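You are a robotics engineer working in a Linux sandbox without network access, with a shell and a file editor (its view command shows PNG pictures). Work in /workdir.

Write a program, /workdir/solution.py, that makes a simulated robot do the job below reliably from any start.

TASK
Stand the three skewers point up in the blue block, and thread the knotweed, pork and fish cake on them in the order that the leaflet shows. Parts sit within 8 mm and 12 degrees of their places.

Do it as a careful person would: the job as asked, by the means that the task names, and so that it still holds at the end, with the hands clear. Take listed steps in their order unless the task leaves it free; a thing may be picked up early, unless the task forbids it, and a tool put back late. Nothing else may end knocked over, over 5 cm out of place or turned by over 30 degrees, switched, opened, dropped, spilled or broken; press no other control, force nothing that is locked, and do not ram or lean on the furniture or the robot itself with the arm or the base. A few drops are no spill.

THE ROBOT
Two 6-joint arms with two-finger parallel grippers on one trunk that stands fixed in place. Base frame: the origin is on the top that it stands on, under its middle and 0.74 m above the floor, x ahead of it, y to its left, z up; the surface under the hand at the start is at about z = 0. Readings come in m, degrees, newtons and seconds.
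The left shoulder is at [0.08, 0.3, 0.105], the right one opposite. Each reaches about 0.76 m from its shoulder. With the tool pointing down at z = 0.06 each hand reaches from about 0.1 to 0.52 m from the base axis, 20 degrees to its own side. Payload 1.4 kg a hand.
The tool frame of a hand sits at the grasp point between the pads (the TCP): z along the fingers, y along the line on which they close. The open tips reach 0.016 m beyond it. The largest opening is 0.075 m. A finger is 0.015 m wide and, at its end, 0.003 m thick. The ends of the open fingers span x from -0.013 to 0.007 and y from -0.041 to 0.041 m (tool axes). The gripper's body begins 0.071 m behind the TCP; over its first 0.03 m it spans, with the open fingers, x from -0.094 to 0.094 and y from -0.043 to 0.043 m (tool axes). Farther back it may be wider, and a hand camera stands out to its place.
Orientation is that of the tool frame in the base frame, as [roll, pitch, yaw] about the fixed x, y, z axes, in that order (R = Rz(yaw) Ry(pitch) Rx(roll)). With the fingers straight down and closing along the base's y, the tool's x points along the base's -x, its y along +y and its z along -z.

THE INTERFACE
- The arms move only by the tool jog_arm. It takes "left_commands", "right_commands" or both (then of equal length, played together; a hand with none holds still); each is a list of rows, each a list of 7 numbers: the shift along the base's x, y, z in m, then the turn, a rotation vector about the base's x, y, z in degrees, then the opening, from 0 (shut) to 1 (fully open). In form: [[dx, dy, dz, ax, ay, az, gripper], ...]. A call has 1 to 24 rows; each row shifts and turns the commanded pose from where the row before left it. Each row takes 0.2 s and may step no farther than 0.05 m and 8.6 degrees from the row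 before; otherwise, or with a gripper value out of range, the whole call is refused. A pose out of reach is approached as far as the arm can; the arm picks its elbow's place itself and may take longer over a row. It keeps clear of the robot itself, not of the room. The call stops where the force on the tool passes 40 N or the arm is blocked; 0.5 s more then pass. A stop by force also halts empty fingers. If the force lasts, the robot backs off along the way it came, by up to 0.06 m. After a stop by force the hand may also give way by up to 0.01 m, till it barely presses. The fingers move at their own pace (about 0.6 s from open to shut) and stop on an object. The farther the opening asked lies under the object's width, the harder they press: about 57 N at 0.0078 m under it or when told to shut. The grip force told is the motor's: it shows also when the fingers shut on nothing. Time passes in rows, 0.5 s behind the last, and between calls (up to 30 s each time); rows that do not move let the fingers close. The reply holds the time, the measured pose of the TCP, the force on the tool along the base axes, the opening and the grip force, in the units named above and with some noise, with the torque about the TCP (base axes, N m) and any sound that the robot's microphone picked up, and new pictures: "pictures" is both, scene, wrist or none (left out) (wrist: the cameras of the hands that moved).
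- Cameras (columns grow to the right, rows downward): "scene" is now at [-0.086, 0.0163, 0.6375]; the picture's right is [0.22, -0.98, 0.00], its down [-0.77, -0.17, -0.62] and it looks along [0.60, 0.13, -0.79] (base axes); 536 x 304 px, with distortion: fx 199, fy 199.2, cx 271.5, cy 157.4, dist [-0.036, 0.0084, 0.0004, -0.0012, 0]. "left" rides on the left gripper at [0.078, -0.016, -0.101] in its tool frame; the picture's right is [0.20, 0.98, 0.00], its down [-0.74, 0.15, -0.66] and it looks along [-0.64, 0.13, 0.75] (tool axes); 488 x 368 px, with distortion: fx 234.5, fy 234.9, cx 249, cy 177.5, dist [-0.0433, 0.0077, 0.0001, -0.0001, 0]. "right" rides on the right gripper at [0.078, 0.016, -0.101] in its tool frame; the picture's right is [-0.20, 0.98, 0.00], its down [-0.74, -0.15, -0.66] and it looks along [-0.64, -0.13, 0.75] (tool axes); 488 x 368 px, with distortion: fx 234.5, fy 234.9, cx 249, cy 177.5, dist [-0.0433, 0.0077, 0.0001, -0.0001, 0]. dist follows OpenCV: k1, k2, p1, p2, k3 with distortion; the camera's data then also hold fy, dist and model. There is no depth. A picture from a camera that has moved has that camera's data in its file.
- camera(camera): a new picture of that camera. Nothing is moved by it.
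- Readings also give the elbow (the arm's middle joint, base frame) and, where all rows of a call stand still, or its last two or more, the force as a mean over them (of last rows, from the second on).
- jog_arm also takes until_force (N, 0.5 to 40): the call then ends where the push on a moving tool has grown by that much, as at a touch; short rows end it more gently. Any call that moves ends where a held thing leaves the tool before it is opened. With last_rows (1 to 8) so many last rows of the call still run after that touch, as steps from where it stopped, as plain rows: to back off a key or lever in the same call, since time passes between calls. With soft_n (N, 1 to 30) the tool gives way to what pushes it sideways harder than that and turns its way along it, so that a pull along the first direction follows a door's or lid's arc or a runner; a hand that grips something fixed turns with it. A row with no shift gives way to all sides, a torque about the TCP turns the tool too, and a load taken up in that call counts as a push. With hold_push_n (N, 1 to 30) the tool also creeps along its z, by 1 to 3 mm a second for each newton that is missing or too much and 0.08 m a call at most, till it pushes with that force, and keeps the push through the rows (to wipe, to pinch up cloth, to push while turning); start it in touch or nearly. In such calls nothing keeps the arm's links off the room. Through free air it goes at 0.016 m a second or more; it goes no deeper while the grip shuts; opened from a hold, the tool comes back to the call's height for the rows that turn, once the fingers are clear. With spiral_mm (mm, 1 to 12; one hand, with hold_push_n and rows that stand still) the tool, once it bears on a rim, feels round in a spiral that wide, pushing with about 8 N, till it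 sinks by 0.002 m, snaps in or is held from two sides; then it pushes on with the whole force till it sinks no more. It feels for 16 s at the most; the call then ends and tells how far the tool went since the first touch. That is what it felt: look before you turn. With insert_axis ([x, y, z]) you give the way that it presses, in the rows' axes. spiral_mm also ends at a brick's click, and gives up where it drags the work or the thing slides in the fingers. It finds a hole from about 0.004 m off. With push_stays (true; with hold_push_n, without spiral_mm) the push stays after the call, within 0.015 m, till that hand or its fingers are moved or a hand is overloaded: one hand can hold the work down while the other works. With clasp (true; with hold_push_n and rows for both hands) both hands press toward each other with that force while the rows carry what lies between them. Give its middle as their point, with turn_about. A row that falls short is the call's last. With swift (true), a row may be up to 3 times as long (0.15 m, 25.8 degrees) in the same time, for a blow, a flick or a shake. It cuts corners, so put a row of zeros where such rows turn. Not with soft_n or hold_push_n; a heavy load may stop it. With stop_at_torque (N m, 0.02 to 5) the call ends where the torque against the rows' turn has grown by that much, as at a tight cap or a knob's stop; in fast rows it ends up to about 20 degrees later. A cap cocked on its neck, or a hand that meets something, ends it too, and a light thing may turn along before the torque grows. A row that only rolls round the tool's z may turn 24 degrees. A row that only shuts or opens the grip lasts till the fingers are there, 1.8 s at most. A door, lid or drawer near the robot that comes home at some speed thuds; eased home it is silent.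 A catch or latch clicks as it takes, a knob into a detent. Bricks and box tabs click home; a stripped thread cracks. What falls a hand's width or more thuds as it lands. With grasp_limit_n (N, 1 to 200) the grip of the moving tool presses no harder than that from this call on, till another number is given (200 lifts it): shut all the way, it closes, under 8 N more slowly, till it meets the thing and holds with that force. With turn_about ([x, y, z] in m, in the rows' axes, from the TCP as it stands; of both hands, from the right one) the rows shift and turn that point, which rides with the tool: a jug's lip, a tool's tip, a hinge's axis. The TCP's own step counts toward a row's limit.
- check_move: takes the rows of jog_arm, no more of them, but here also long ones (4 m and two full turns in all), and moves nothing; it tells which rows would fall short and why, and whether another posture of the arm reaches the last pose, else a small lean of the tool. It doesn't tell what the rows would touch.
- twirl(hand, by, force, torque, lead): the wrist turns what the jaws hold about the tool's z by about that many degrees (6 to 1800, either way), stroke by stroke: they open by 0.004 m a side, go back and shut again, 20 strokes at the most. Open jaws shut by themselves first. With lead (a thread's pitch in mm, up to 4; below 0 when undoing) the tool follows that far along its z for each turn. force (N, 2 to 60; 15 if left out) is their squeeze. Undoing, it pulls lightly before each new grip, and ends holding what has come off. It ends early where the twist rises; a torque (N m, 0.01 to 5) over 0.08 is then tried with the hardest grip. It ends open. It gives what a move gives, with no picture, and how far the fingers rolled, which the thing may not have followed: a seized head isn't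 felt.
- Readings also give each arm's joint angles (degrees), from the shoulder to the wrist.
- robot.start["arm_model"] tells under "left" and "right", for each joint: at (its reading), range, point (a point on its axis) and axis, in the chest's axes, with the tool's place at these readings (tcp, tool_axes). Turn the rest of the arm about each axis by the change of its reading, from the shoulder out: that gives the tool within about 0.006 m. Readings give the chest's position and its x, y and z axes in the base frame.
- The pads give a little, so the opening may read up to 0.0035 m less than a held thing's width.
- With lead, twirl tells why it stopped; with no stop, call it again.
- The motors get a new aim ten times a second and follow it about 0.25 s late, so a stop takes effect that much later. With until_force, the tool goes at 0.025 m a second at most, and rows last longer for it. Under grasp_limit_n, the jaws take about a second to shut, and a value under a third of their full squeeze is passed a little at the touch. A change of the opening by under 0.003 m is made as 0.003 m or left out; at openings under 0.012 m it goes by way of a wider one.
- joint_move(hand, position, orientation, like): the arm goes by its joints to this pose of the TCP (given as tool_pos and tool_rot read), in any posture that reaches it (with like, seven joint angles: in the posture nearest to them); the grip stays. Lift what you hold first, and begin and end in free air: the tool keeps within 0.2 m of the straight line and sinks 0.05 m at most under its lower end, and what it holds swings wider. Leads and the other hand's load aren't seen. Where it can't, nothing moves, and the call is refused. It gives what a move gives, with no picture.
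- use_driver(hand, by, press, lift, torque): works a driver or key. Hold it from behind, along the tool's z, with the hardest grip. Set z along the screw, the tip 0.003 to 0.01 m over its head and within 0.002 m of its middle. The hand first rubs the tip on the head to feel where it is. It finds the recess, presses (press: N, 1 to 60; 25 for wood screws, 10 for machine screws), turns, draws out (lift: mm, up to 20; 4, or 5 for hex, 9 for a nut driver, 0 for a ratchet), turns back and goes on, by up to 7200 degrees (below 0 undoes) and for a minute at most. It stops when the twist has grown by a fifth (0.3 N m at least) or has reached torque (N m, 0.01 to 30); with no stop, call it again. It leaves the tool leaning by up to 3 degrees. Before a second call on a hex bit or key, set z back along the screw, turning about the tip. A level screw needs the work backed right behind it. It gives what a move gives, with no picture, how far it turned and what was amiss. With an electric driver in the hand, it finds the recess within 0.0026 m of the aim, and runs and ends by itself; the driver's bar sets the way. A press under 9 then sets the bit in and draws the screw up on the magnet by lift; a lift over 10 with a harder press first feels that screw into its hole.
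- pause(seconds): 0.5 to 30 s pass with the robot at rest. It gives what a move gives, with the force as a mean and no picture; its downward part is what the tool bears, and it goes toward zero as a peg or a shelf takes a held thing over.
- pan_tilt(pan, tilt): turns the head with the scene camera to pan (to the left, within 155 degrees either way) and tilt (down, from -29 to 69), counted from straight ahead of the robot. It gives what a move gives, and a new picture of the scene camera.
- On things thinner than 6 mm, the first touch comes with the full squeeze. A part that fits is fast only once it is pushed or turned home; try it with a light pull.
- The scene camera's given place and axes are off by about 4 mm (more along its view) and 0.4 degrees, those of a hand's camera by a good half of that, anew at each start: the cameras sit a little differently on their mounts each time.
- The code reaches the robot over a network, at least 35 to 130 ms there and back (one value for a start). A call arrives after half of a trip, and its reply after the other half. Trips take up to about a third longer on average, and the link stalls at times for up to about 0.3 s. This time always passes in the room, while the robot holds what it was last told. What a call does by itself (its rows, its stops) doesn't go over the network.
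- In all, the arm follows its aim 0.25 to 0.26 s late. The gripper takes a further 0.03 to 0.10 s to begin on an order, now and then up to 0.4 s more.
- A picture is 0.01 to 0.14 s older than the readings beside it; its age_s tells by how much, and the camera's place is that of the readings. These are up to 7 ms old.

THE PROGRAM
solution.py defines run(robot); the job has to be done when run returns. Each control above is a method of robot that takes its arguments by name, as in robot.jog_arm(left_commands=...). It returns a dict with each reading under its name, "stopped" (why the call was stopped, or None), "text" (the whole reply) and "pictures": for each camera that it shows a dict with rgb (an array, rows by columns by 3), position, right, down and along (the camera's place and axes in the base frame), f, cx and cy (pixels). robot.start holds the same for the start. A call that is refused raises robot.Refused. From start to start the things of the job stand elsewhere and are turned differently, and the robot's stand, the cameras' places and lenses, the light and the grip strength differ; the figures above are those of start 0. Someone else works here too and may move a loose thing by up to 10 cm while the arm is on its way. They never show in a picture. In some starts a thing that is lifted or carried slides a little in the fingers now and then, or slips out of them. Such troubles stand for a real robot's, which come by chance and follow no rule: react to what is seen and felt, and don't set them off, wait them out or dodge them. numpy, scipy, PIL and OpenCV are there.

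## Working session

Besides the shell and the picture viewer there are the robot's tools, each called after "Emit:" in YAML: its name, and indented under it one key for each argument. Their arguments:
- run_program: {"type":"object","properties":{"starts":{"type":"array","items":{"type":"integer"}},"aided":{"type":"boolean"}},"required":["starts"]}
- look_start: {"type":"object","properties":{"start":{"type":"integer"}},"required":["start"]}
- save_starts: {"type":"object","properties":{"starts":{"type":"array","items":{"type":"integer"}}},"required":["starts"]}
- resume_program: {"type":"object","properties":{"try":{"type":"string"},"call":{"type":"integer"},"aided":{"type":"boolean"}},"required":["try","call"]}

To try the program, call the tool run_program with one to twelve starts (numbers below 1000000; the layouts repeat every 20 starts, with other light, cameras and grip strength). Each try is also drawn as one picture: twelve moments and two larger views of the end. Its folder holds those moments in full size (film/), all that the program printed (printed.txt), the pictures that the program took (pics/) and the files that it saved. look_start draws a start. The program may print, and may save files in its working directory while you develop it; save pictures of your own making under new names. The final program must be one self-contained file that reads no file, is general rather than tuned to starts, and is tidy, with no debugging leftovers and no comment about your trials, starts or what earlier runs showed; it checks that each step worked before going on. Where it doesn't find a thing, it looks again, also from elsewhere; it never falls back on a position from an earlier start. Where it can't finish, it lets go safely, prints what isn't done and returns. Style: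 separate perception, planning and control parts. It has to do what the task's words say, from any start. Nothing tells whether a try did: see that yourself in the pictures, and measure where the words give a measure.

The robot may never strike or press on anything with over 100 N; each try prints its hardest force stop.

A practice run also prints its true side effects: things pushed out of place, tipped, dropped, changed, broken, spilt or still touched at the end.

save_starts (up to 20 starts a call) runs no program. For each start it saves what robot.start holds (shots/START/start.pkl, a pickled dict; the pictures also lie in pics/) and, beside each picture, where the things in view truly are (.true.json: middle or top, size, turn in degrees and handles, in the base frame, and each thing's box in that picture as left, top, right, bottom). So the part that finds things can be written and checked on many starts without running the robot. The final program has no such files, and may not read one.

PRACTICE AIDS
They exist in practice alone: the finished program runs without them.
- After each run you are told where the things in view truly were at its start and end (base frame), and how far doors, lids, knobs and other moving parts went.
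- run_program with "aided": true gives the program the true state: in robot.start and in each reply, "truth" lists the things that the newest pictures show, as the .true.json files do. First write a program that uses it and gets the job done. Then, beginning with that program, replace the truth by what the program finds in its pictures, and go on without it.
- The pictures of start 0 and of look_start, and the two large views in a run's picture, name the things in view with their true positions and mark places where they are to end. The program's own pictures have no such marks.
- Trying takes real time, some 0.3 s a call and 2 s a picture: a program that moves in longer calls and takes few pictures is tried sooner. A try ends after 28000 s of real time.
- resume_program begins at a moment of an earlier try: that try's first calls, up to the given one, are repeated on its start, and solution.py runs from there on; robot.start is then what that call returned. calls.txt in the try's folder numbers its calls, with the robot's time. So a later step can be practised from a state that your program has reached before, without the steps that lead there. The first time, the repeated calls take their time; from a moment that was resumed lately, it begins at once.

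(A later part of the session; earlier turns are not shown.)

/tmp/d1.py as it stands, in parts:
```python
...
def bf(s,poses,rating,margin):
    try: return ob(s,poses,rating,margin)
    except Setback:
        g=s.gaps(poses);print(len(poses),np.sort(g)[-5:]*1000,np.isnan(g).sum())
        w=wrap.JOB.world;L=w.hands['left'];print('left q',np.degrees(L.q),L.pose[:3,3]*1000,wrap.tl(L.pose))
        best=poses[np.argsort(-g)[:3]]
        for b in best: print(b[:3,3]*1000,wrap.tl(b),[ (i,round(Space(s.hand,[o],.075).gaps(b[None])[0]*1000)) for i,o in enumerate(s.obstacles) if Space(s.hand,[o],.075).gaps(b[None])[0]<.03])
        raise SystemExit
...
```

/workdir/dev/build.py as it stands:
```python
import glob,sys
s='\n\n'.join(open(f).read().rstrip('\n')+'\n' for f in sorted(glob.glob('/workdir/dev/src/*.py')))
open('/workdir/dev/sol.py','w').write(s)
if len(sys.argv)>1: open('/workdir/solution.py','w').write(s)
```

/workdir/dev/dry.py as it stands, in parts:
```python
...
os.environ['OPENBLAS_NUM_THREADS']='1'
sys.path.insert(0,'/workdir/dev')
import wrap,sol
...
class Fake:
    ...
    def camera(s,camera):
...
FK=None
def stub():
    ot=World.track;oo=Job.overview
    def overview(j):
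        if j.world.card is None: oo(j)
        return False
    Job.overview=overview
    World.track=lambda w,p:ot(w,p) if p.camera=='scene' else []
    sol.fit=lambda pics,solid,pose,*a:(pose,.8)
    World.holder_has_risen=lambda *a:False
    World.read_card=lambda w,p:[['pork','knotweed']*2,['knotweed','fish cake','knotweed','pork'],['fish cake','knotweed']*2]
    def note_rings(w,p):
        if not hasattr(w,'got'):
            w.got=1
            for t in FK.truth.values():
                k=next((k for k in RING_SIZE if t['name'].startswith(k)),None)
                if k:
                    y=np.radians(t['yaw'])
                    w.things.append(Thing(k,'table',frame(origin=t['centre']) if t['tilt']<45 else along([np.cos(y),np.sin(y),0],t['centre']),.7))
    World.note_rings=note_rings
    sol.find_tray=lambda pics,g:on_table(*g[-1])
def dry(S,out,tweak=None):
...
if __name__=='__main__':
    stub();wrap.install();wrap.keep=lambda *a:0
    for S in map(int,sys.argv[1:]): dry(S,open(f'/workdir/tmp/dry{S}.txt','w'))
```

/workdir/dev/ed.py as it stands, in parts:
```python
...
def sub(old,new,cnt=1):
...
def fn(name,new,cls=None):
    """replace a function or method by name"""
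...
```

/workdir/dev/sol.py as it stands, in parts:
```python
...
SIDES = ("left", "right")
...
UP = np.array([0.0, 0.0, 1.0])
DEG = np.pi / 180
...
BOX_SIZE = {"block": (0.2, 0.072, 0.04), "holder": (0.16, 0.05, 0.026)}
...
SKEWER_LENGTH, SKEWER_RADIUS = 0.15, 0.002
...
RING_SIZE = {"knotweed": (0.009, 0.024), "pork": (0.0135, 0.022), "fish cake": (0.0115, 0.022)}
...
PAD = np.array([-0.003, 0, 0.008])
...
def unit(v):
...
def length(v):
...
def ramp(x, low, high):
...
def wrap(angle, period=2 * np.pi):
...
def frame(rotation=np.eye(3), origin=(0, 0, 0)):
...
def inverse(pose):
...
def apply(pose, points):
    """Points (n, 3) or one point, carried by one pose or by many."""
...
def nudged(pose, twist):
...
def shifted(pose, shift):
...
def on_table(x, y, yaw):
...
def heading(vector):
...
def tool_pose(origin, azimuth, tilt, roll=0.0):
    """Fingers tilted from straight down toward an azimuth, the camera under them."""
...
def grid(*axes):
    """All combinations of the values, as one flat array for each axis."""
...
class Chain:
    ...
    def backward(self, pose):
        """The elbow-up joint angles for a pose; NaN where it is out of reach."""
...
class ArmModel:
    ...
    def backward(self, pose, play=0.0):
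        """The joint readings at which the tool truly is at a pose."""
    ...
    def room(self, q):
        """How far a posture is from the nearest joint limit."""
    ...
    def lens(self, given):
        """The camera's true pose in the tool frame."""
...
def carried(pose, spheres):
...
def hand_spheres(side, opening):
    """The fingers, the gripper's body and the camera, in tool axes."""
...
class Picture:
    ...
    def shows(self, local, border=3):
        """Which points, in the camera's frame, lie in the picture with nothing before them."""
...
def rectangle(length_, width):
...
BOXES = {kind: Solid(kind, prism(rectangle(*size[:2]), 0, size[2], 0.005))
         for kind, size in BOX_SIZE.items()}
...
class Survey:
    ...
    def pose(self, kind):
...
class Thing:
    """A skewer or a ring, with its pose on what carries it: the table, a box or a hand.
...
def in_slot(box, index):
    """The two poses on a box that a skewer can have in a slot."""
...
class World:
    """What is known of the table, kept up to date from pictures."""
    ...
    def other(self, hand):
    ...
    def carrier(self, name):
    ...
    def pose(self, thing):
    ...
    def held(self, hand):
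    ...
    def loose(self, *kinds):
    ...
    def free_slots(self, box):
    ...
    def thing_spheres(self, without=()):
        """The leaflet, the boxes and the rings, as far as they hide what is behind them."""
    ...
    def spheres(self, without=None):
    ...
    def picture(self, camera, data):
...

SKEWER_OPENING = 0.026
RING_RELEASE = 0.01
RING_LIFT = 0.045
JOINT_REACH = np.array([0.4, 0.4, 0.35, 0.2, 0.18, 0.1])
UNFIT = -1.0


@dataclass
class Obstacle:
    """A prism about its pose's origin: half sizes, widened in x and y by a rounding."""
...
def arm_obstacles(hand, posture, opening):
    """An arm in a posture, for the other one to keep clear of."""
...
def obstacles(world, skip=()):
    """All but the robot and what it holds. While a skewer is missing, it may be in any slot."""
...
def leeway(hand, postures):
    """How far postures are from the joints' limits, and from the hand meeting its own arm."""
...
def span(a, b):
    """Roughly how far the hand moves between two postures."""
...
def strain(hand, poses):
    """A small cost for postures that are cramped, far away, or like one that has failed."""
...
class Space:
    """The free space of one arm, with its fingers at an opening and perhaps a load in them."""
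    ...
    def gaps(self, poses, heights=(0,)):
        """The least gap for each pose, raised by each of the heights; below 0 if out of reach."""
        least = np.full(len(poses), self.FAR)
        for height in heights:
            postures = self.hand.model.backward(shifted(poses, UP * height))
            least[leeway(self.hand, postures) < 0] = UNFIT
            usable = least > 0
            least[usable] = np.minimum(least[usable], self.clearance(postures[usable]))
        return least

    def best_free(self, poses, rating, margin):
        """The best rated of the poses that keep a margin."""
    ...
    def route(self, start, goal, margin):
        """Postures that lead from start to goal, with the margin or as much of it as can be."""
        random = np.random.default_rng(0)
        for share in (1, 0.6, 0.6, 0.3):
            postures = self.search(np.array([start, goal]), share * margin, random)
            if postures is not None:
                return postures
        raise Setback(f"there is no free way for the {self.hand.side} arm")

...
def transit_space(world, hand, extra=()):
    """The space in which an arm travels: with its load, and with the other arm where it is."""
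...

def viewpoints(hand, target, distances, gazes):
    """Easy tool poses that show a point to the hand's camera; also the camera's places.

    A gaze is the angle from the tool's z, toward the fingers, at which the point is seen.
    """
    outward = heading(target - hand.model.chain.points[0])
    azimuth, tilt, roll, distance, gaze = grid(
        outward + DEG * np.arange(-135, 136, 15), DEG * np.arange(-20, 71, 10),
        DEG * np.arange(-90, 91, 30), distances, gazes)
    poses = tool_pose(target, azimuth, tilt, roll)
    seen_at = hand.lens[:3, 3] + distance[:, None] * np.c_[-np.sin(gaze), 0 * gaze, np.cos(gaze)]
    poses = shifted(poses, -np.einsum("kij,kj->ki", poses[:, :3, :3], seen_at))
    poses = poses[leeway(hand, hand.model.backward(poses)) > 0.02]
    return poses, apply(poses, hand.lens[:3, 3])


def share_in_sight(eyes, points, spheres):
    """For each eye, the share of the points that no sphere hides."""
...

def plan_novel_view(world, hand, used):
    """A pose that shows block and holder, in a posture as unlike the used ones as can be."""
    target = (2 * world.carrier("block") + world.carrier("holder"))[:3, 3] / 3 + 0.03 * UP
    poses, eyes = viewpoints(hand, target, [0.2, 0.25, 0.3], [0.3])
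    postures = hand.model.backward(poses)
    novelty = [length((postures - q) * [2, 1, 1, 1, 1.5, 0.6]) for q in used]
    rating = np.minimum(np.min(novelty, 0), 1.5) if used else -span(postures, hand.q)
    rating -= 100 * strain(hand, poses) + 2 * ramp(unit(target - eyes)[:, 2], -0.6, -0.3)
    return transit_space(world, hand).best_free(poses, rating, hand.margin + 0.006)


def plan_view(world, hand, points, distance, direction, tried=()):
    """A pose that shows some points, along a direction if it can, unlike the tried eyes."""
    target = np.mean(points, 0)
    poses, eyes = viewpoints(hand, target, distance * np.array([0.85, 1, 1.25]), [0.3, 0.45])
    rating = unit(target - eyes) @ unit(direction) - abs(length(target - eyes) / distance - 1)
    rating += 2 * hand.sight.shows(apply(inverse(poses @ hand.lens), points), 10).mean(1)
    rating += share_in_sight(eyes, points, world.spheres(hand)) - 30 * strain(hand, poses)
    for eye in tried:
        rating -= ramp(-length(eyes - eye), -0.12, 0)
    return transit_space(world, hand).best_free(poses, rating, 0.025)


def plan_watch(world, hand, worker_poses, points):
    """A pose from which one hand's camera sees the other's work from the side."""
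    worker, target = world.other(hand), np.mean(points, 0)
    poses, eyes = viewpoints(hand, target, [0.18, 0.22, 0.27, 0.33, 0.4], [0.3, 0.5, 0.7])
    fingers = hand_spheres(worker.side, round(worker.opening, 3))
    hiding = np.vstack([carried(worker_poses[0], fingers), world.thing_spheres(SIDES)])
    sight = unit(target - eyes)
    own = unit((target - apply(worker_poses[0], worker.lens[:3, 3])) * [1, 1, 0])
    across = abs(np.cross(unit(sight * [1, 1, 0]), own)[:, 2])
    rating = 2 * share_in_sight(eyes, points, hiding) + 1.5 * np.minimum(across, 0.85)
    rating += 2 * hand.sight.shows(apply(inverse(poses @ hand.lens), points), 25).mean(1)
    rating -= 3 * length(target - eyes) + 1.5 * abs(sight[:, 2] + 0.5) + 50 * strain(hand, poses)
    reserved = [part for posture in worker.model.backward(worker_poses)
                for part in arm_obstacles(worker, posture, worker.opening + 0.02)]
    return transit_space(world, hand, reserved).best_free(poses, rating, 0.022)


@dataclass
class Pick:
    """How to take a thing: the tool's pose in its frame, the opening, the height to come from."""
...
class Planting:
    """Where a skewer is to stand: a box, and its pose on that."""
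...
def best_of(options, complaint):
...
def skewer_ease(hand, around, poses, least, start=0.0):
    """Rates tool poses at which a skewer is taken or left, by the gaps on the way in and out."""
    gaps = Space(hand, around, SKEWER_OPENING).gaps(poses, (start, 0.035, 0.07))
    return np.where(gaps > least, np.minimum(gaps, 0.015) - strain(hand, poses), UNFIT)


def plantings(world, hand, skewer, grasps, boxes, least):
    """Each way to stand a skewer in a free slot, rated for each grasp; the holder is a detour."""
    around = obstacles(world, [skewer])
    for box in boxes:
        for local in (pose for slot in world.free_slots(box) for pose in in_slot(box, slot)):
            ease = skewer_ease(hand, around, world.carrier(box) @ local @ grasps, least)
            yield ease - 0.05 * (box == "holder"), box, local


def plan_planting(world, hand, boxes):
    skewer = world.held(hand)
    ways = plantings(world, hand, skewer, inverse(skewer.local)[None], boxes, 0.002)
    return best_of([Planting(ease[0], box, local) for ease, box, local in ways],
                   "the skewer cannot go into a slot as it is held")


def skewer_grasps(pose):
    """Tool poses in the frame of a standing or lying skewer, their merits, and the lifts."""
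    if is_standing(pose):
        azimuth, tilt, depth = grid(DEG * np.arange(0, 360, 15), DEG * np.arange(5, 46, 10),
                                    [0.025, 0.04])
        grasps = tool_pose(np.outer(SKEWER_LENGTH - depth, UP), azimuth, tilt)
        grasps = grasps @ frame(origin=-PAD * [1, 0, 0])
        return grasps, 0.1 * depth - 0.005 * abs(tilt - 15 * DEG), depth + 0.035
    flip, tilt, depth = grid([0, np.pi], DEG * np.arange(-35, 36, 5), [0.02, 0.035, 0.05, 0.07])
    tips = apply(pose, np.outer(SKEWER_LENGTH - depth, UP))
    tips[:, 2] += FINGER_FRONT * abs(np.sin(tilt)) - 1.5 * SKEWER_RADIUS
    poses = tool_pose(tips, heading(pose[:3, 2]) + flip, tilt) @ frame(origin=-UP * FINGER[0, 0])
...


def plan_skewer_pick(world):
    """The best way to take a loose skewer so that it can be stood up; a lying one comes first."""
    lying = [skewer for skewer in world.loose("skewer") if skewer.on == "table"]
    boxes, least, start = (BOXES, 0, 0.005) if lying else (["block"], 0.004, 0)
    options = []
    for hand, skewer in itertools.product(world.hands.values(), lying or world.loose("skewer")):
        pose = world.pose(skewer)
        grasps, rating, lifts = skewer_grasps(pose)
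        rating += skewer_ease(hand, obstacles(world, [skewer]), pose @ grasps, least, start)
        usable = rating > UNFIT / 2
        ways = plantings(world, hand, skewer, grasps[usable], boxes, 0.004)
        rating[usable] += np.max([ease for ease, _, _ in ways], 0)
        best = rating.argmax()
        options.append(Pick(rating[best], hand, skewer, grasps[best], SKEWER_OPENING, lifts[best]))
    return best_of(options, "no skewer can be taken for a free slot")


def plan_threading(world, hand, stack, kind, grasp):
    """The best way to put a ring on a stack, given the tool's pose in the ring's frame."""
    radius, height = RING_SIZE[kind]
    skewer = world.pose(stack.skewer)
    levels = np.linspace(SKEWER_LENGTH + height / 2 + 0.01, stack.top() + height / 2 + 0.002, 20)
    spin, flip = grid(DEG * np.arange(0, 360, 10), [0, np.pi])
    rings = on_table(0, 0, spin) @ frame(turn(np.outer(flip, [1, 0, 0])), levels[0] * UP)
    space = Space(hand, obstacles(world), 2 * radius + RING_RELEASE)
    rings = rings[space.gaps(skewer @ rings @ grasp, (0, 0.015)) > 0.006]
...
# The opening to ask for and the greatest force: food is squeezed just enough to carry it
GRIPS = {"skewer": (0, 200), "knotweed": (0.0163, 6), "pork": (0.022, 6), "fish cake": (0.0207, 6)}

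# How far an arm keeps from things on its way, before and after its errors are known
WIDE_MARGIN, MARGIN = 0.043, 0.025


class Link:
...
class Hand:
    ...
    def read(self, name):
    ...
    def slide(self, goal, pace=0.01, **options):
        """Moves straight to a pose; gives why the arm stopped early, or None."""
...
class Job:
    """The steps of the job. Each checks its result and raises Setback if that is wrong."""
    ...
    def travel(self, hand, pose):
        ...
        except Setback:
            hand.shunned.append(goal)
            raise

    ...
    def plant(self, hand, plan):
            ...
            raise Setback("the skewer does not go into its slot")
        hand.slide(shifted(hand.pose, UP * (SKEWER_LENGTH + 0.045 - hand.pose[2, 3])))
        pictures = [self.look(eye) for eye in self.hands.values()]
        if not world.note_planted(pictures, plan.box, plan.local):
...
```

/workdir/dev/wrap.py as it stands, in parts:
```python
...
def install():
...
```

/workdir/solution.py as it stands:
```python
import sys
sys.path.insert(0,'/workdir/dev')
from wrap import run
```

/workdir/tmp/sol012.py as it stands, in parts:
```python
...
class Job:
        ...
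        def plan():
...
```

```bash
cd /workdir; sed -i 's/best=poses\[np.argsort(-g)\[:3\]\]/print("pos range",poses[:,:3,3].min(0)*1000,poses[:,:3,3].max(0)*1000);best=poses[np.argsort(poses[:,1,3])[:60:10]]/' /tmp/d1.py; python3 /tmp/d1.py | cut -c1-200
```

```text
1669 [-0.1 -0.1 -0.  -0.  -0. ] 0
left q [ 71.5  24.2  63.4  72.9  72.9 -40.7] [ 173.6 -102.8  173.7] tilt 25 az -115
pos range [  52.3 -241.2   40.9] [253.7 -69.7 210.8]
[ 188.3 -241.2  110.3] tilt 30 az 90 [(31, 6), (38, -1), (45, 14)]
[ 186.3 -207.8  166.3] tilt 30 az 120 [(30, 10), (31, -46), (36, 20), (37, 22), (38, -49), (40, 21), (43, 20), (45, -32), (47, -15), (50, -7)]
[ 202.5 -193.7   77.7] tilt 40 az 83 [(6, 27), (30, 12), (31, 11), (37, 6), (38, 0), (44, 22), (45, -30)]
[ 210.5 -186.4  105.1] tilt 50 az 105 [(31, 3), (38, -10), (45, -7)]
[ 209.1 -181.2  108.3] tilt 20 az 105 [(29, 3), (30, -4), (31, -22), (33, 23), (36, -16), (37, 1), (38, -31), (40, 24), (43, -18), (44, 19), (45, -40), (46, 20), (47, 7), (50, 0)]
[ 182.7 -178.6  124.9] tilt 10 az 90 [(29, 10), (30, -12), (31, -58), (32, 29), (33, -8), (35, 21), (36, -12), (37, -5), (38, -59), (39, 19), (40, -10), (42, 15), (43, -22), (44, 13), (45, -53), (46, 
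```

```bash
cd /workdir; cat > /tmp/e5.py <<'E'
import sys; sys.path.insert(0,'/workdir/dev')
from ed import *
fn('viewpoints','''
def viewpoints(hand, target, nearest, farthest, spread):
    """Easy tool poses that show a point to the hand's camera, and the camera's places in them.

    The point lies at some distance, and within a spread of angles around the best way to look:
    a little beside the fingers.
    """
    outward = heading(target - hand.model.chain.points[0])
    low = [outward - 2.4, -20 * DEG, -100 * DEG, nearest, 0.38 - 0.3 * spread, -spread]
    high = [outward + 2.4, 70 * DEG, 100 * DEG, farthest, 0.38 + 0.6 * spread, spread]
    azimuth, tilt, roll, distance, gaze, aside = np.random.default_rng(0).uniform(low, high, (30000, 6)).T
    poses = tool_pose(target, azimuth, tilt, roll)
    sight = unit(np.c_[-np.sin(gaze), np.tan(aside), np.cos(gaze)])
    seen_at = hand.lens[:3, 3] + distance[:, None] * sight
    poses = shifted(poses, -np.einsum("kij,kj->ki", poses[:, :3, :3], seen_at))
    poses = poses[hand.model.room(hand.model.backward(poses)) > 9 * DEG]
    poses = poses[leeway(hand, hand.model.backward(poses)) > 0.02]
    return poses, apply(poses, hand.lens[:3, 3])
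''')
sub("viewpoints(hand, target, [0.2, 0.25, 0.3], [0.3])","viewpoints(hand, target, 0.2, 0.3, 0.2)")
sub("viewpoints(hand, target, distance * np.array([0.85, 1, 1.25]), [0.3, 0.45])","viewpoints(hand, target, 0.8 * distance, 1.4 * distance, 0.5)")
sub("viewpoints(hand, target, [0.18, 0.22, 0.27, 0.33, 0.4], [0.3, 0.5, 0.7])","viewpoints(hand, target, 0.17, 0.4, 0.6)")
sub('''    rating += 2 * hand.sight.shows(apply(inverse(poses @ hand.lens), points), 10).mean(1)
''','''    rating += framing(hand, poses, points)
''')
sub('''    rating += 2 * hand.sight.shows(apply(inverse(poses @ hand.lens), points), 25).mean(1)
''','''    rating += framing(hand, poses, points)
''')
sub('''def plan_novel_view(''','''def framing(hand, poses, points):
    """Rates tool poses by how well inside the picture, and clear of the fingers, points are."""
    local = apply(inverse(poses @ hand.lens), points)
    return sum(share * hand.sight.shows(local, border).mean(1) for border, share in ((10, 2), (50, 0.4)))


def plan_novel_view(''')
E
python3 /tmp/e5.py; python3 dev/build.py;  timeout 550 python3 dev/dry.py 4 2>&1 | tail -20; grep -E "PICK|watcher" tmp/dry4.txt | cut -c1-150 | head -40
```

```text
[411] Done.
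4 cpu 37 calls 411 rows 2399
[42] PICK left skewer [335.7  37.6   6. ] tilt 25 az 7 rating 0.0286 open 0.026 m 1.00
[57]   watcher [ 213. -320.  168.] tilt 25 az 56 dist 337 worker tilt 25 az -85 down to 118
[79] PICK left skewer [286.1  44.2   6. ] tilt 25 az -23 rating 0.0305 open 0.026 m 1.00
[92]   watcher [ 313.2 -206.9  182.9] tilt 38 az 99 dist 294 worker tilt 25 az -115 down to 118
[114] PICK right skewer [236.6  50.9   6. ] tilt 15 az 97 rating 0.0306 open 0.026 m 1.00
[128]   watcher [322.6 -18.4 116.3] tilt 62 az -6 dist 226 worker tilt 15 az 5 down to 118
[150] PICK right pork [ 228. -298.   12.] tilt 30 az -80 rating 0.0163 open 0.039 m 0.70
[160]   watcher [196.1  57.5 179.4] tilt 31 az -11 dist 244 worker tilt 30 az 50 down to 89
[171] PICK left knotweed [292. 163.  13.] tilt 30 az 30 rating 0.0174 open 0.03 m 0.70
[182]   watcher [ 269.4 -265.5  256.2] tilt 43 az 59 dist 261 worker tilt 30 az -70 down to 90
[193] PICK right fish cake [ 292. -298.   12.] tilt 30 az 60 rating 0.0177 open 0.035 m 0.70
[204]   watcher [265.2  31.6 222.7] tilt 52 az 2 dist 284 worker tilt 30 az 70 down to 89
[215] PICK left knotweed [292. 215.  13.] tilt 30 az 50 rating 0.0203 open 0.03 m 0.70
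[226]   watcher [ 241.9 -242.2  256.2] tilt 43 az 72 dist 261 worker tilt 30 az -80 down to 91
[237] PICK right fish cake [ 292. -402.   12.] tilt 30 az -50 rating 0.0204 open 0.035 m 0.70
[248]   watcher [160.6  -7.3 235.9] tilt 60 az -27 dist 277 worker tilt 30 az 70 down to 92
[259] PICK left knotweed [292. 267.  13.] tilt 30 az 70 rating 0.0193 open 0.03 m 0.70
[270]   watcher [ 174.  -135.6  204.2] tilt 50 az 16 dist 252 worker tilt 30 az -70 down to 91
[281] PICK right pork [ 228. -350.   12.] tilt 30 az 30 rating 0.0160 open 0.039 m 0.70
[292]   watcher [165.3  49.1 214.3] tilt 50 az 6 dist 265 worker tilt 30 az 80 down to 108
[302] PICK left knotweed [228. 267.  13.] tilt 30 az 60 rating 0.0200 open 0.03 m 0.70
[313]   watcher [ 269.4 -265.5  256.2] tilt 43 az 59 dist 261 worker tilt 30 az -70 down to 109
[323] PICK right fish cake [ 292. -350.   12.] tilt 30 az 20 rating 0.0207 open 0.035 m 0.70
[334]   watcher [265.2  31.6 222.7] tilt 52 az 2 dist 284 worker tilt 30 az 70 down to 108
[344] PICK left knotweed [252. 213.  10.] tilt 15 az -7 rating 0.0119 open 0.03 m 0.70
[355]   watcher [ 152.4 -199.9  188. ] tilt 31 az -23 dist 173 worker tilt 75 az -120 down to 121
[365] PICK right pork [ 260. -350.    9.] tilt 30 az -70 rating 0.0214 open 0.039 m 0.70
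[377]   watcher [236.7  48.5 179.4] tilt 31 az -4 dist 244 worker tilt 30 az 60 down to 132
[387] PICK left knotweed [247. 156.  10.] tilt 5 az -52 rating 0.0110 open 0.03 m 0.70
[398]   watcher [ 314.6 -202.   235.5] tilt 45 az 43 dist 177 worker tilt 95 az 100 down to 118
```

```bash
cd /workdir; cat > /tmp/e6.py <<'E'
import sys; sys.path.insert(0,'/workdir/dev')
from ed import *
fn('viewpoints','''
def viewpoints(hand, target, random):
    """Many tool poses from which the hand's camera has a point in its picture."""
    outward = heading(target - hand.model.chain.points[0])
    low = [outward - 2.4, -20 * DEG, -100 * DEG, 0.17, 0.2, -0.6]
    high = [outward + 2.4, 70 * DEG, 100 * DEG, 0.4, 0.75, 0.6]
    azimuth, tilt, roll, distance, gaze, aside = random.uniform(low, high, (24000, 6)).T
    poses = tool_pose(target, azimuth, tilt, roll)
    seen_at = hand.lens[:3, 3] + distance[:, None] * unit(np.c_[-np.sin(gaze), aside, np.cos(gaze)])
    return shifted(poses, -np.einsum("kij,kj->ki", poses[:, :3, :3], seen_at))


def choose_view(space, points, margin, merit):
    """The free and easy tool pose that frames some points, and has the most merit.

    merit(poses, eyes) rates many poses, given with the places of the camera.
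    """
    hand, random = space.hand, np.random.default_rng(0)
    poses = viewpoints(hand, points.mean(0), random)
    for step in (0.02, 0.012, 0.007, 0):
        poses = poses[hand.model.room(hand.model.backward(poses)) > 9 * DEG]
        poses = poses[leeway(hand, hand.model.backward(poses)) > 0.02]
        local = apply(inverse(poses @ hand.lens), points)
        rating = 2 * hand.sight.shows(local, 10).mean(1) + 0.4 * hand.sight.shows(local, 50).mean(1)
        rating += merit(poses, apply(poses, hand.lens[:3, 3])) - 40 * strain(hand, poses)
        best = space.best_free(poses, rating, margin)
        twists = step * random.standard_normal((800, 6)) * [6, 6, 6, 1, 1, 1]
        poses = nudged(best, np.vstack([np.zeros(6), twists]))
    return best
''')
fn('framing','')
fn('plan_novel_view','''
def plan_novel_view(world, hand, used):
    """A pose that shows block and holder, in a posture unlike the used ones."""
    points = np.vstack([apply(world.carrier(kind), np.c_[rectangle(*size[:2]), [size[2]] * 4])
                        for kind, size in BOX_SIZE.items()])

    def merit(poses, eyes):
        postures, sight = hand.model.backward(poses), points.mean(0) - eyes
        novelty = [length((postures - q) * [2, 1, 1, 1, 1.5, 0.6]) for q in used]
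        rating = np.minimum(np.min(novelty, 0), 1.5) if used else -2 * span(postures, hand.q)
        return rating - 4 * abs(length(sight) - 0.24) - 2 * ramp(unit(sight)[:, 2], -0.6, -0.3)

    return choose_view(transit_space(world, hand), points, hand.margin + 0.006, merit)
''')
fn('plan_view','''
def plan_view(world, hand, points, distance, direction, tried):
    """A pose that shows some points, along a direction if it can, unlike the tried eyes."""
    hiding = world.spheres(hand)

    def merit(_, eyes):
        sight = points.mean(0) - eyes
        rating = 2 * unit(sight) @ unit(direction) - abs(length(sight) / distance - 1)
        rating -= sum(ramp(-length(eyes - eye), -0.12, 0) for eye in tried)
        return rating + share_in_sight(eyes, points, hiding)

    return choose_view(transit_space(world, hand), points, MARGIN, merit)
''')
fn('plan_watch','''
def plan_watch(world, hand, worker_poses, points):
    """A pose from which one hand's camera sees the other's work from the side."""
    worker, target = world.other(hand), points.mean(0)
    fingers = hand_spheres(worker.side, round(worker.opening, 3))
    hiding = np.vstack([carried(worker_poses[0], fingers), world.thing_spheres(SIDES)])
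    own = unit((target - apply(worker_poses[0], worker.lens[:3, 3])) * [1, 1, 0])

    def merit(_, eyes):
        sight = unit(target - eyes)
        across = abs(np.cross(unit(sight * [1, 1, 0]), own)[:, 2])
        rating = 2 * share_in_sight(eyes, points, hiding) + 1.5 * np.minimum(across, 0.85)
        return rating - 4 * np.maximum(length(target - eyes), 0.17) - abs(sight[:, 2] + 0.5)

    reserved = [part for posture in worker.model.backward(worker_poses)
                for part in arm_obstacles(worker, posture, worker.opening + 0.02)]
    return choose_view(transit_space(world, hand, reserved), points, MARGIN, merit)
''')
sub('''# How far an arm keeps from things on its way, before and after its errors are known
WIDE_MARGIN, MARGIN = 0.043, 0.025

''','')
sub('''UNFIT = -1.0
''','''UNFIT = -1.0

# How far an arm keeps from things on its way, before and after its errors are known
WIDE_MARGIN, MARGIN = 0.043, 0.025
''')
sub('''"fish cake": (0.0207, 6)}

''','''"fish cake": (0.0207, 6)}


''') if False else None
E
python3 /tmp/e6.py; python3 dev/build.py; (timeout 570 python3 dev/dry.py 0 1 2 3 4 5 6 7 8 9 > tmp/dryA.txt 2>&1 &); timeout 570 python3 dev/dry.py 10 11 12 13 14 15 16 17 18 19 > tmp/dryB.txt 2>&1; cat tmp/dryA.txt tmp/dryB.txt | cut -c1-150; python3 -c "
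import json
for t in json.load(open('shots/4/pics/000_scene.true.json'))['things']:
    if 'pork' in t['name']: print(t)"
```

```text
[412] Done.
0 cpu 27 calls 412 rows 2323
[469] Setback: a piece of knotweed is missing.
[561] Setback: a piece of knotweed is missing.
[653] Setback: a piece of knotweed is missing.
[745] Setback: a piece of knotweed is missing.
[837] Setback: a piece of knotweed is missing.
[929] Setback: a piece of knotweed is missing.
[1021] Setback: a piece of knotweed is missing.
[1113] Setback: a piece of knotweed is missing.
[1113] Giving up: a step has failed too often.
[1114] Not done: 0 skewers are not in the block; not threaded: knotweed
1 cpu 151 calls 1114 rows 9002
[386] Setback: no knotweed can be taken for its skewer.
[398] Setback: no knotweed can be taken for its skewer.
[408] Setback: no knotweed can be taken for its skewer.
[418] Setback: no knotweed can be taken for its skewer.
[428] Setback: no knotweed can be taken for its skewer.
[438] Setback: no knotweed can be taken for its skewer.
[448] Setback: no knotweed can be taken for its skewer.
[458] Setback: no knotweed can be taken for its skewer.
[458] Giving up: a step has failed too often.
[459] Not done: 0 skewers are not in the block; not threaded: knotweed
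2 cpu 40 calls 459 rows 2620
[459] Setback: a piece of knotweed is missing.
[540] Setback: a piece of knotweed is missing.
[621] Setback: a piece of knotweed is missing.
[702] Setback: a piece of knotweed is missing.
[783] Setback: a piece of knotweed is missing.
[864] Setback: a piece of knotweed is missing.
[945] Setback: a piece of knotweed is missing.
[1026] Setback: a piece of knotweed is missing.
[1026] Giving up: a step has failed too often.
[1027] Not done: 0 skewers are not in the block; not threaded: knotweed
3 cpu 144 calls 1027 rows 7199
[411] Done.
4 cpu 29 calls 411 rows 2329
[416] Done.
5 cpu 33 calls 416 rows 2349
[408] Done.
6 cpu 29 calls 408 rows 2248
                 ~~~~~~~~~~~~~~~~~^^
  File "/workdir/dev/sol.py", line 2111, in fetch_skewer
    hand, skewer, picture = pick.hand, pick.thing, self.approach(pick)
                                                   ~~~~~~~~~~~~~^^^^^^
  File "/workdir/dev/wrap.py", line 26, in f
    r=old(*a,**k)
  File "/workdir/dev/sol.py", line 2038, in approach
    self.advance(pick.hand, np.array([shifted(goal, UP * pick.lift), goal]))
    ~~~~~~~~~~~~^^^^^^^^^^^^^^^^^^^^^^^^^^^^^^^^^^^^^^^^^^^^^^^^^^^^^^^^^^^^
  File "/workdir/dev/sol.py", line 1899, in advance
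    self.travel(hand, poses[0])
    ~~~~~~~~~~~^^^^^^^^^^^^^^^^
  File "/workdir/dev/sol.py", line 1869, in travel
    route = transit_space(self.world, hand).route(hand.q, goal, hand.margin)
  File "/workdir/dev/sol.py", line 1406, in route
    postures = self.search(np.array([start, goal]), share * margin, random)
  File "/workdir/dev/sol.py", line 1424, in search
    if passable(*ends):
       ~~~~~~~~^^^^^^^
  File "/workdir/dev/sol.py", line 1421, in passable
    shares = np.linspace(0, 1, int(span(a, b) / 0.012) + 2)[1:, None]
                               ~~~^^^^^^^^^^^^^^^^^^^^
ValueError: cannot convert float NaN to integer

7 cpu 12 calls 114 rows 596
[412] Done.
8 cpu 30 calls 412 rows 2301
[405] Done.
10 cpu 26 calls 405 rows 2308
[411] Done.
11 cpu 27 calls 411 rows 2285
[415] Done.
12 cpu 26 calls 415 rows 2397
[413] Done.
13 cpu 29 calls 413 rows 2310
[466] Setback: a piece of knotweed is missing.
[555] Setback: a piece of knotweed is missing.
[643] Setback: a piece of knotweed is missing.
[731] Setback: a piece of knotweed is missing.
[819] Setback: a piece of knotweed is missing.
[908] Setback: a piece of knotweed is missing.
[997] Setback: a piece of knotweed is missing.
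[1086] Setback: a piece of knotweed is missing.
[1086] Giving up: a step has failed too often.
[1087] Not done: 0 skewers are not in the block; not threaded: knotweed
14 cpu 149 calls 1087 rows 8120
[110] Setback: no skewer can be taken for a free slot.
[112] Setback: no skewer can be taken for a free slot.
[112] Setback: no skewer can be taken for a free slot.
[112] Setback: no skewer can be taken for a free slot.
[112] Setback: no skewer can be taken for a free slot.
[112] Setback: no skewer can be taken for a free slot.
[112] Setback: no skewer can be taken for a free slot.
[112] Setback: no skewer can be taken for a free slot.
[112] Giving up: a step has failed too often.
[112] Not done: 1 skewers are not in the block; not threaded: pork, knotweed, pork, knotweed, knotweed, fish cake, knotweed, pork, fish cake, knotweed
15 cpu 9 calls 112 rows 547
[466] Setback: a piece of knotweed is missing.
[550] Setback: a piece of knotweed is missing.
[633] Setback: a piece of knotweed is missing.
[716] Setback: a piece of knotweed is missing.
[800] Setback: a piece of knotweed is missing.
[884] Setback: a piece of knotweed is missing.
[968] Setback: a piece of knotweed is missing.
[1052] Setback: a piece of knotweed is missing.
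[1052] Giving up: a step has failed too often.
[1053] Not done: 0 skewers are not in the block; not threaded: knotweed
16 cpu 149 calls 1053 rows 7639
[308] Setback: no knotweed can be taken for its skewer.
[320] Setback: no knotweed can be taken for its skewer.
[330] Setback: no knotweed can be taken for its skewer.
[340] Setback: no knotweed can be taken for its skewer.
[350] Setback: no knotweed can be taken for its skewer.
[360] Setback: no knotweed can be taken for its skewer.
[370] Setback: no knotweed can be taken for its skewer.
[380] Setback: no knotweed can be taken for its skewer.
[380] Giving up: a step has failed too often.
[381] Not done: 0 skewers are not in the block; not threaded: knotweed, knotweed, pork, fish cake, knotweed
17 cpu 39 calls 381 rows 2221
[410] Done.
18 cpu 32 calls 410 rows 2291
[412] Done.
19 cpu 29 calls 412 rows 2373
{'name': 'pork roll', 'centre': [0.228, -0.298, 0.012], 'size': [0.027, 0.027, 0.022], 'yaw': -90.0, 'tilt': 0, 'foot_top_z': [0.001, 0.023], 'box': [335, 154, 347, 166]}
{'name': 'pork roll', 'centre': [0.228, -0.35, 0.012], 'size': [0.027, 0.027, 0.022], 'yaw': -90.0, 'tilt': 0, 'foot_top_z': [0.001, 0.023], 'box': [352, 150, 364, 162]}
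{'name': 'pork roll tray', 'centre': [0.26, -0.35, 0.009], 'size': [0.2, 0.17, 0.018], 'yaw': -90.0, 'tilt': 0, 'foot_top_z': [0.0, 0.018], 'box': [313, 117, 369, 178]}
```

```bash
cd /workdir; python3 - <<'E'
s=open('dev/dry.py').read()
s=s.replace("if t['name'].startswith(k)),None)","if t['name'].startswith(k) and 'tray' not in t['name']),None)")
s=s.replace("    World.note_rings=note_rings\n","""            for k,n in (('knotweed',6),('pork',3),('fish cake',3)):
                while len(w.loose(k))<n:
                    P=np.array([r.local[:3,3] for r in w.loose(*RING_SIZE)]);m=np.mean([r.local[:3,3] for r in w.loose(k)],0)
                    c=m+np.stack(grid(np.arange(-.04,.041,.01),np.arange(-.05,.051,.01),[0]),-1);c=c[length(c[:,None]-P).min(1).argmax()]
                    w.things.append(Thing(k,'table',frame(origin=[*c[:2],.012]),.7))
    World.note_rings=note_rings
""")
s=s.replace("sol.find_tray=lambda pics,g:on_table(*g[-1])","""def ft(pics,g):
        for t in FK.truth.values():
            if 'tray' in t['name'] and length(np.subtract(t['centre'][:2],g[-1][:2]))<.1: return on_table(*t['centre'][:2],np.radians(t['yaw']))
        return on_table(*g[-1])
    sol.find_tray=ft""")
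s=s.replace("    stub();wrap.install()","    Job.ATTEMPTS=3;stub();wrap.install()")
open('dev/dry.py','w').write(s)
import sys; sys.path.insert(0,'dev')
from ed import *
sub("(start, 0.035, 0.07)","(start, 0.035, 0.075)")
sub('''        """Postures that lead from start to goal, with the margin or as much of it as can be."""
        random = np.random.default_rng(0)
        for share in (1, 0.6, 0.6, 0.3):
''','''        """Postures that lead from start to goal, with the margin or as much of it as can be."""
        random = np.random.default_rng(0)
        for share in (1, 0.6, 0.6, 0.3) if np.isfinite(goal).all() else ():
''')
sub("            hand.shunned.append(goal)\n","            hand.shunned.append(np.nan_to_num(goal))\n")
E
python3 dev/build.py; grep -E "PICK|watcher" tmp/dry15.txt | cut -c1-150; python3 - <<'E'
import json
for S in range(20):
    T=json.load(open(f'/workdir/shots/{S}/pics/000_scene.true.json'))['things']
    b=[t for t in T if 'block' in t['name']][0];h=[t for t in T if 'holder' in t['name'] or 'stand' in t['name']];sk=sorted([t['centre'][:2] for t in T if t['name']=='bamboo skewer'])
    print(S,b['centre'][:2],b['yaw'],sk)
E
```

```text
[42] PICK left skewer [305.7 270.8   6. ] tilt 15 az 14 rating 0.0312 open 0.026 m 1.00
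[54]   watcher [231.1 -35.9 114.4] tilt 26 az -8 dist 254 worker tilt 15 az -84 down to 118
[76] PICK left skewer [255.7 272.    6. ] tilt 15 az 29 rating 0.0316 open 0.026 m 1.00
[88]   watcher [214.9 -32.6 119.9] tilt 28 az 9 dist 257 worker tilt 15 az -69 down to 118
0 [0.259, -0.026] 24.0 [[0.28, 0.093], [0.33, 0.092], [0.38, 0.092]]
1 [0.354, 0.057] -99.0 [[0.267, 0.207], [0.317, 0.206], [0.367, 0.206]]
2 [0.291, -0.023] -43.0 [[0.25, 0.149], [0.299, 0.141], [0.348, 0.133]]
3 [0.261, 0.009] -14.0 [[0.236, 0.212], [0.286, 0.209], [0.336, 0.207]]
4 [0.234, -0.12] 170.0 [[0.234, 0.047], [0.284, 0.041], [0.334, 0.035]]
5 [0.268, -0.089] 6.0 [[0.284, 0.03], [0.334, 0.032], [0.384, 0.034]]
6 [0.316, -0.012] 135.0 [[0.263, 0.13], [0.313, 0.129], [0.363, 0.128]]
7 [0.226, -0.049] 112.0 [[0.231, 0.1], [0.281, 0.101], [0.331, 0.102]]
8 [0.333, -0.045] -37.0 [[0.295, 0.099], [0.345, 0.098], [0.395, 0.097]]
9 [0.207, -0.006] -137.0 [[0.199, 0.135], [0.249, 0.139], [0.299, 0.143]]
10 [0.256, -0.003] -12.0 [[0.271, 0.114], [0.319, 0.126], [0.367, 0.139]]
11 [0.319, -0.066] -137.0 [[0.295, 0.112], [0.345, 0.115], [0.395, 0.118]]
12 [0.271, -0.018] -54.0 [[0.225, 0.162], [0.275, 0.153], [0.324, 0.144]]
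13 [0.322, -0.018] 90.0 [[0.267, 0.151], [0.317, 0.151], [0.367, 0.151]]
14 [0.235, 0.076] 34.0 [[0.214, 0.212], [0.264, 0.216], [0.314, 0.22]]
15 [0.211, 0.13] 171.0 [[0.202, 0.273], [0.252, 0.272], [0.302, 0.27]]
16 [0.279, 0.053] 66.0 [[0.282, 0.201], [0.332, 0.203], [0.382, 0.205]]
17 [0.194, 0.002] 125.0 [[0.184, 0.147], [0.234, 0.147], [0.284, 0.146]]
18 [0.263, -0.005] -71.0 [[0.26, 0.146], [0.31, 0.152], [0.359, 0.157]]
19 [0.269, 0.021] -163.0 [[0.253, 0.22], [0.303, 0.22], [0.353, 0.22]]
```

```bash
cd /workdir; cat > /tmp/d2.py <<'E'
import sys; sys.path.insert(0,'/workdir/dev')
import dry,sol
from dry import *
Job.ATTEMPTS=1;stub();wrap.install();wrap.keep=lambda *a:0
dry(15,open('/dev/null','w'))
w=wrap.JOB.world;sk=w.loose('skewer')[0];print(w.free_slots('block'),w.carrier('block')[:3,0])
az,ti,de=grid(DEG*np.arange(0,360,15),DEG*np.arange(-25,76,10),[.025,.04])
G=tool_pose(np.outer(SKEWER_LENGTH-de,UP),az,ti)@frame(origin=-PAD*[1,0,0])
for h in w.hands.values():
    P=w.pose(sk)@G;e=skewer_ease(h,obstacles(w,[sk]),P,.004)
    put=np.max([x for x,_,_ in plantings(w,h,sk,G,['block'],.004)],0)
    print(h.side)
    for t in np.unique(ti):
        m=(ti==t)&(de==.025)
        print('%4.0f'%np.degrees(t),''.join('B' if a>-.5 and b>-.5 else 'p' if a>-.5 else 'u' if b>-.5 else '.' for a,b in zip(e[m],put[m])),''.join('r' if x>3*DEG else '.' for x in h.model.room(h.model.backward(P[m]))),''.join('l' if x>0 else '.' for x in leeway(h,h.model.backward(P[m]))))
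E
python3 /tmp/d2.py | cut -c1-150
```

```text
[110] Setback: no skewer can be taken for a free slot.
[110] Giving up: a step has failed too often.
[112] Not done: 1 skewers are not in the block; not threaded: pork, knotweed, pork, knotweed, knotweed, fish cake, knotweed, pork, fish cake, knotweed
15 cpu 11 calls 112 rows 549
[0] [ 1.  -0.2  0. ]
left
 -25 ........................ .rrr....rrr............. .l........l.............
 -15 ........................ rrrr....rrrrr..........r lll......llll..........l
  -5 ........................ rrr......rrrrrrrrrrrrrrr lll......lllllll..llllll
   5 ........................ r..........rrrrrrrrrrrrr l..........lllll...lllll
  15 ........uuu.........uuu. ............rrrrrrrrrrrr ............llll...lllll
  25 ......u...uu......u...uu .............rrrrrrrrrr. .............ll.....lll.
  35 ......u....u......u....u .............rrrrrrrrr.. .............ll.....ll..
  45 ...........u...........u ..............rrr..rrr.. ..............l.....ll..
  55 ...........u...........u ...............r....r... ........................
  65 ...........u...........u ........................ ........................
  75 ........................ ........................ ........................
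right
 -25 ........................ ........................ ........................
 -15 ........................ ........................ ........................
  -5 ........................ ........................ ........................
   5 ........................ ........................ ........................
  15 ........................ ........................ ........................
  25 ........................ ........................ ........................
  35 ........uu..........uu.. ........................ ........................
  45 .......uuuu........uuuu. rr...................rrr ll...................lll
  55 .......uu..........uu... rrr.................rrrr lll.................llll
  65 ..p....uu..........uu... rrrr................rrrr llll................llll
  75 p.pp...uu..........uu... rrrr...............rrrrr llll...............lllll
```

```bash
cd /workdir; cat > /tmp/d3.py <<'E'
import sys; sys.path.insert(0,'/workdir/dev')
import dry,sol
from dry import *
Job.ATTEMPTS=1;stub();wrap.install();wrap.keep=lambda *a:0
class X(BaseException): pass
def ss(j): raise X
Job.stand_skewer=ss
az,ti,de=grid(DEG*np.arange(0,360,10),DEG*np.arange(5,66,10),[.02,.035])
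G=tool_pose(np.outer(SKEWER_LENGTH-de,UP),az,ti)@frame(origin=-PAD*[1,0,0])
def ease(h,around,P,H):
    return Space(h,around,SKEWER_OPENING).gaps(P,H)>.004
for S in map(int,sys.argv[1:]):
    try: dry(S,open('/dev/null','w'))
    except X: pass
    w=wrap.JOB.world;sks=w.loose('skewer');out=[]
    for H in ((0,.035,.06),(0,.03)):
      pick={(h.side,i):ease(h,obstacles(w,[sk]),w.pose(sk)@G,H) for h in w.hands.values() for i,sk in enumerate(sks)}
      keepT=w.things;put={}
      for j in range(3):
        w.things=[t for t in keepT if t.kind!='skewer']+[Thing('skewer','block',in_slot('block',k)[0]) for k in range(3)]
        ar=obstacles(w,[w.things[-3+j]])
        for h in w.hands.values(): put[h.side,j]=np.any([ease(h,ar,w.carrier('block')@L@G,H) for L in in_slot('block',j)],0)
      w.things=keepT
      out.append(' | '.join(' '.join('%3d'%sum((pick[s,i]&put[s,j]).sum() for s in SIDES) for j in range(3)) for i in range(3)))
    print('%2d'%S,*out,sep='   ##  ',flush=True)
E
(python3 /tmp/d3.py 0 1 2 3 4 5 6 7 8 9 > tmp/dryA.txt 2>&1 &) ; python3 /tmp/d3.py 10 11 12 13 14 15 16 17 18 19 > tmp/dryB.txt 2>&1; sleep 5; cat tmp/dryA.txt tmp/dryB.txt | cut -c1-150
```

```text
 0   ##  128 147 124 |  91  98  72 |  74  80  57   ##  162 213 188 | 121 153 124 |  99 121  96
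 1   ##  123 111 119 |  99  94 107 |  86  84 101   ##  156 145 174 | 125 119 150 | 114 115 154
 2   ##  136 106  87 |  92  61  43 |  92  58  41   ##  211 166 128 | 160 117  75 | 153 104  65
 3   ##   47  63  53 |  53  70  53 |  57  69  54   ##   85 119  97 |  95 124  96 | 107 130  96
 4   ##   81  93  75 |  65  89  74 |  59  76  60   ##  128 167 134 | 104 149 127 | 102 135 112
 5   ##  143 150 117 |  89  99  73 |  70  79  57   ##  213 226 187 | 141 155 124 | 105 119  92
 6   ##  155 113  92 | 107  70  45 |  93  60  38   ##  235 182 136 | 172 127  80 | 156 108  63
 7   ##  123 118 112 | 108 112  95 |  88  92  78   ##  197 174 163 | 163 154 133 | 152 146 124
 8   ##  177 126  84 | 104  64  29 |  80  47  19   ##  244 181 122 | 166 113  55 | 125  82  32
 9   ##   67  90  97 |  64  87 106 |  59  81 100   ##   81 126 166 |  84 122 178 |  83 122 179
10   ##  116 145 111 |  65  97  72 |  49  73  55   ##  183 225 174 | 123 164 126 | 100 139 102
11   ##  177 145 141 | 101  77  70 |  80  59  57   ##  208 185 183 | 125 105 100 | 104  89  89
12   ##   91  73  59 |  84  66  51 |  89  67  51   ##  172 135 106 | 163 126  95 | 167 122  88
13   ##  182 153 148 | 125  99  96 | 107  81  77   ##  235 199 178 | 163 137 118 | 152 122 100
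14   ##   41  41  42 |  70  67  59 |  76  76  69   ##   81  90  91 | 106 119 124 | 118 141 147
15   ##    0   7   8 |   9  31  36 |  26  61  63   ##   12  32  39 |  49  83  97 |  91 134 147
16   ##  162 151 157 | 110  99 106 |  96  91 103   ##  205 208 219 | 144 147 157 | 135 140 156
17   ##   53  54  38 |  81  82  81 |  73  78  77   ##  101 106  84 | 130 138 133 | 131 146 140
18   ##  166 142 127 | 116 100  83 | 100  80  63   ##  247 206 183 | 179 148 122 | 165 129 105
19   ##   79  82  69 |  68  74  62 |  67  70  59   ##  121 138 109 | 103 126  96 | 106 127  94
```

```bash
cd /workdir; cat > /tmp/e7.py <<'E'
import sys; sys.path.insert(0,'/workdir/dev')
from ed import *
sub("SKEWER_OPENING = 0.026\n","SKEWER_OPENING = 0.026\nOVER_POINT = SKEWER_LENGTH + 0.032\n")
sub("shifted(poses, UP * height))\n            least","shifted(poses, np.multiply.outer(height, UP)))\n            least")
fn('skewer_ease','''
def skewer_ease(hand, around, poses, heights, least):
    """Rates tool poses at which a skewer is taken or left, by the gaps on the way in and out."""
    gaps = Space(hand, around, SKEWER_OPENING).gaps(poses, heights)
    return np.where(gaps > least, np.minimum(gaps, 0.015) - strain(hand, poses), UNFIT)
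''')
fn('plantings','''
def plantings(world, hand, skewer, grasps, boxes, least):
    """Each way to stand a skewer in a free slot, rated for each grasp; the holder is a detour."""
    around, heights = obstacles(world, [skewer]), (0, 0.035, OVER_POINT - grasps[:, 2, 3])
    for box in boxes:
        for local in (pose for slot in world.free_slots(box) for pose in in_slot(box, slot)):
            ease = skewer_ease(hand, around, world.carrier(box) @ local @ grasps, heights, least)
            yield ease - 0.05 * (box == "holder"), box, local
''')
fn('plan_planting','''
def plan_planting(world, hand, boxes):
    """The best slot for a held skewer; the one that it came from is the last choice."""
    skewer, options = world.held(hand), []
    grasp, came_from = inverse(skewer.local), apply(skewer.source, skewer.seat[:3, 3])
    for ease, box, local in plantings(world, hand, skewer, grasp[None], boxes, 0.002):
        same = length(apply(world.carrier(box), local[:3, 3]) - came_from) < 0.025
        options.append(Planting(ease[0] - 0.05 * same, box, local))
    return best_of(options, "the skewer cannot go into a slot as it is held")
''')
sub('''grid(DEG * np.arange(0, 360, 15), DEG * np.arange(5, 46, 10),
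                                    [0.025, 0.04])''','''grid(DEG * np.arange(0, 360, 10), DEG * np.arange(5, 66, 10),
                                    [0.025, 0.04])''')
sub("0.005 * abs(tilt - 15 * DEG), depth + 0.035","0.005 * abs(tilt - 15 * DEG), OVER_POINT - grasps[:, 2, 3]")
fn('plan_skewer_pick','''
def plan_skewer_pick(world):
    """The best way to take a loose skewer so that it can be stood up.

    A lying one comes first, and so does one that there are only few ways to take.
    """
    lying = [skewer for skewer in world.loose("skewer") if skewer.on == "table"]
    least, lowest = (0, 0.005) if lying else (0.004, 0)
    options = []
    for skewer in lying or world.loose("skewer"):
        pose, around, ratings = world.pose(skewer), obstacles(world, [skewer]), []
        grasps, merits, lifts = skewer_grasps(pose)
        for hand in world.hands.values():
            rating = merits + skewer_ease(hand, around, pose @ grasps, (lowest, 0.03, lifts), least)
            usable = rating > UNFIT / 2
            ways = plantings(world, hand, skewer, grasps[usable], BOXES, 0.004)
            rating[usable] += np.max([ease for ease, _, _ in ways], 0)
            ratings.append(rating)
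        urgency = 0.03 * ramp(-(np.array(ratings) > 0).sum(), -40, -10)
        for hand, rating in zip(world.hands.values(), ratings):
            best = rating.argmax()
            options.append(Pick(rating[best] + urgency, hand, skewer, grasps[best], SKEWER_OPENING,
                                lifts[best]))
    return best_of(options, "no skewer can be taken for a free slot")
''')
sub("        hand.slide(shifted(hand.pose, UP * (SKEWER_LENGTH + 0.045 - hand.pose[2, 3])))\n",
    "        hand.slide(shifted(hand.pose, UP * (plan.local[2, 3] + OVER_POINT - hand.pose[2, 3])))\n")
E
python3 /tmp/e7.py; python3 dev/build.py; (timeout 570 python3 dev/dry.py 0 1 2 3 4 5 6 7 8 9 > tmp/dryA.txt 2>&1 &); timeout 570 python3 dev/dry.py 10 11 12 13 14 15 16 17 18 19 > tmp/dryB.txt 2>&1; sleep 20; cat tmp/dryA.txt tmp/dryB.txt | grep -v Done | cut -c1-150
```

```text
0 cpu 27 calls 412 rows 2322
1 cpu 29 calls 407 rows 2334
[386] Setback: no knotweed can be taken for its skewer.
[398] Setback: no knotweed can be taken for its skewer.
[408] Setback: no knotweed can be taken for its skewer.
[408] Giving up: a step has failed too often.
[409] Not done: 0 skewers are not in the block; not threaded: knotweed
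2 cpu 33 calls 409 rows 2275
3 cpu 28 calls 409 rows 2292
[364] Setback: no pork can be taken for its skewer.
[377] Setback: no pork can be taken for its skewer.
[387] Setback: no pork can be taken for its skewer.
[387] Giving up: a step has failed too often.
[388] Not done: 0 skewers are not in the block; not threaded: pork, knotweed
4 cpu 29 calls 388 rows 2189
5 cpu 30 calls 416 rows 2351
6 cpu 27 calls 408 rows 2242
7 cpu 26 calls 411 rows 2343
8 cpu 27 calls 412 rows 2302
9 cpu 27 calls 411 rows 2354
10 cpu 27 calls 405 rows 2299
11 cpu 29 calls 411 rows 2285
12 cpu 29 calls 412 rows 2329
13 cpu 33 calls 412 rows 2317
14 cpu 26 calls 414 rows 2392
[155] Setback: there is no free place for the left hand.
[159] Setback: there is no free place for the left hand.
[163] Setback: there is no free place for the left hand.
[163] Giving up: a step has failed too often.
[168] Not done: 0 skewers are not in the block; not threaded: pork, knotweed, pork, knotweed, knotweed, fish cake, knotweed, pork, fish cake, knotweed
15 cpu 14 calls 168 rows 854
16 cpu 26 calls 412 rows 2309
[350] Setback: no knotweed can be taken for its skewer.
[362] Setback: no knotweed can be taken for its skewer.
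[372] Setback: no knotweed can be taken for its skewer.
[372] Giving up: a step has failed too often.
[373] Not done: 0 skewers are not in the block; not threaded: knotweed, pork, knotweed
17 cpu 28 calls 373 rows 2122
18 cpu 27 calls 411 rows 2296
19 cpu 27 calls 412 rows 2366
```

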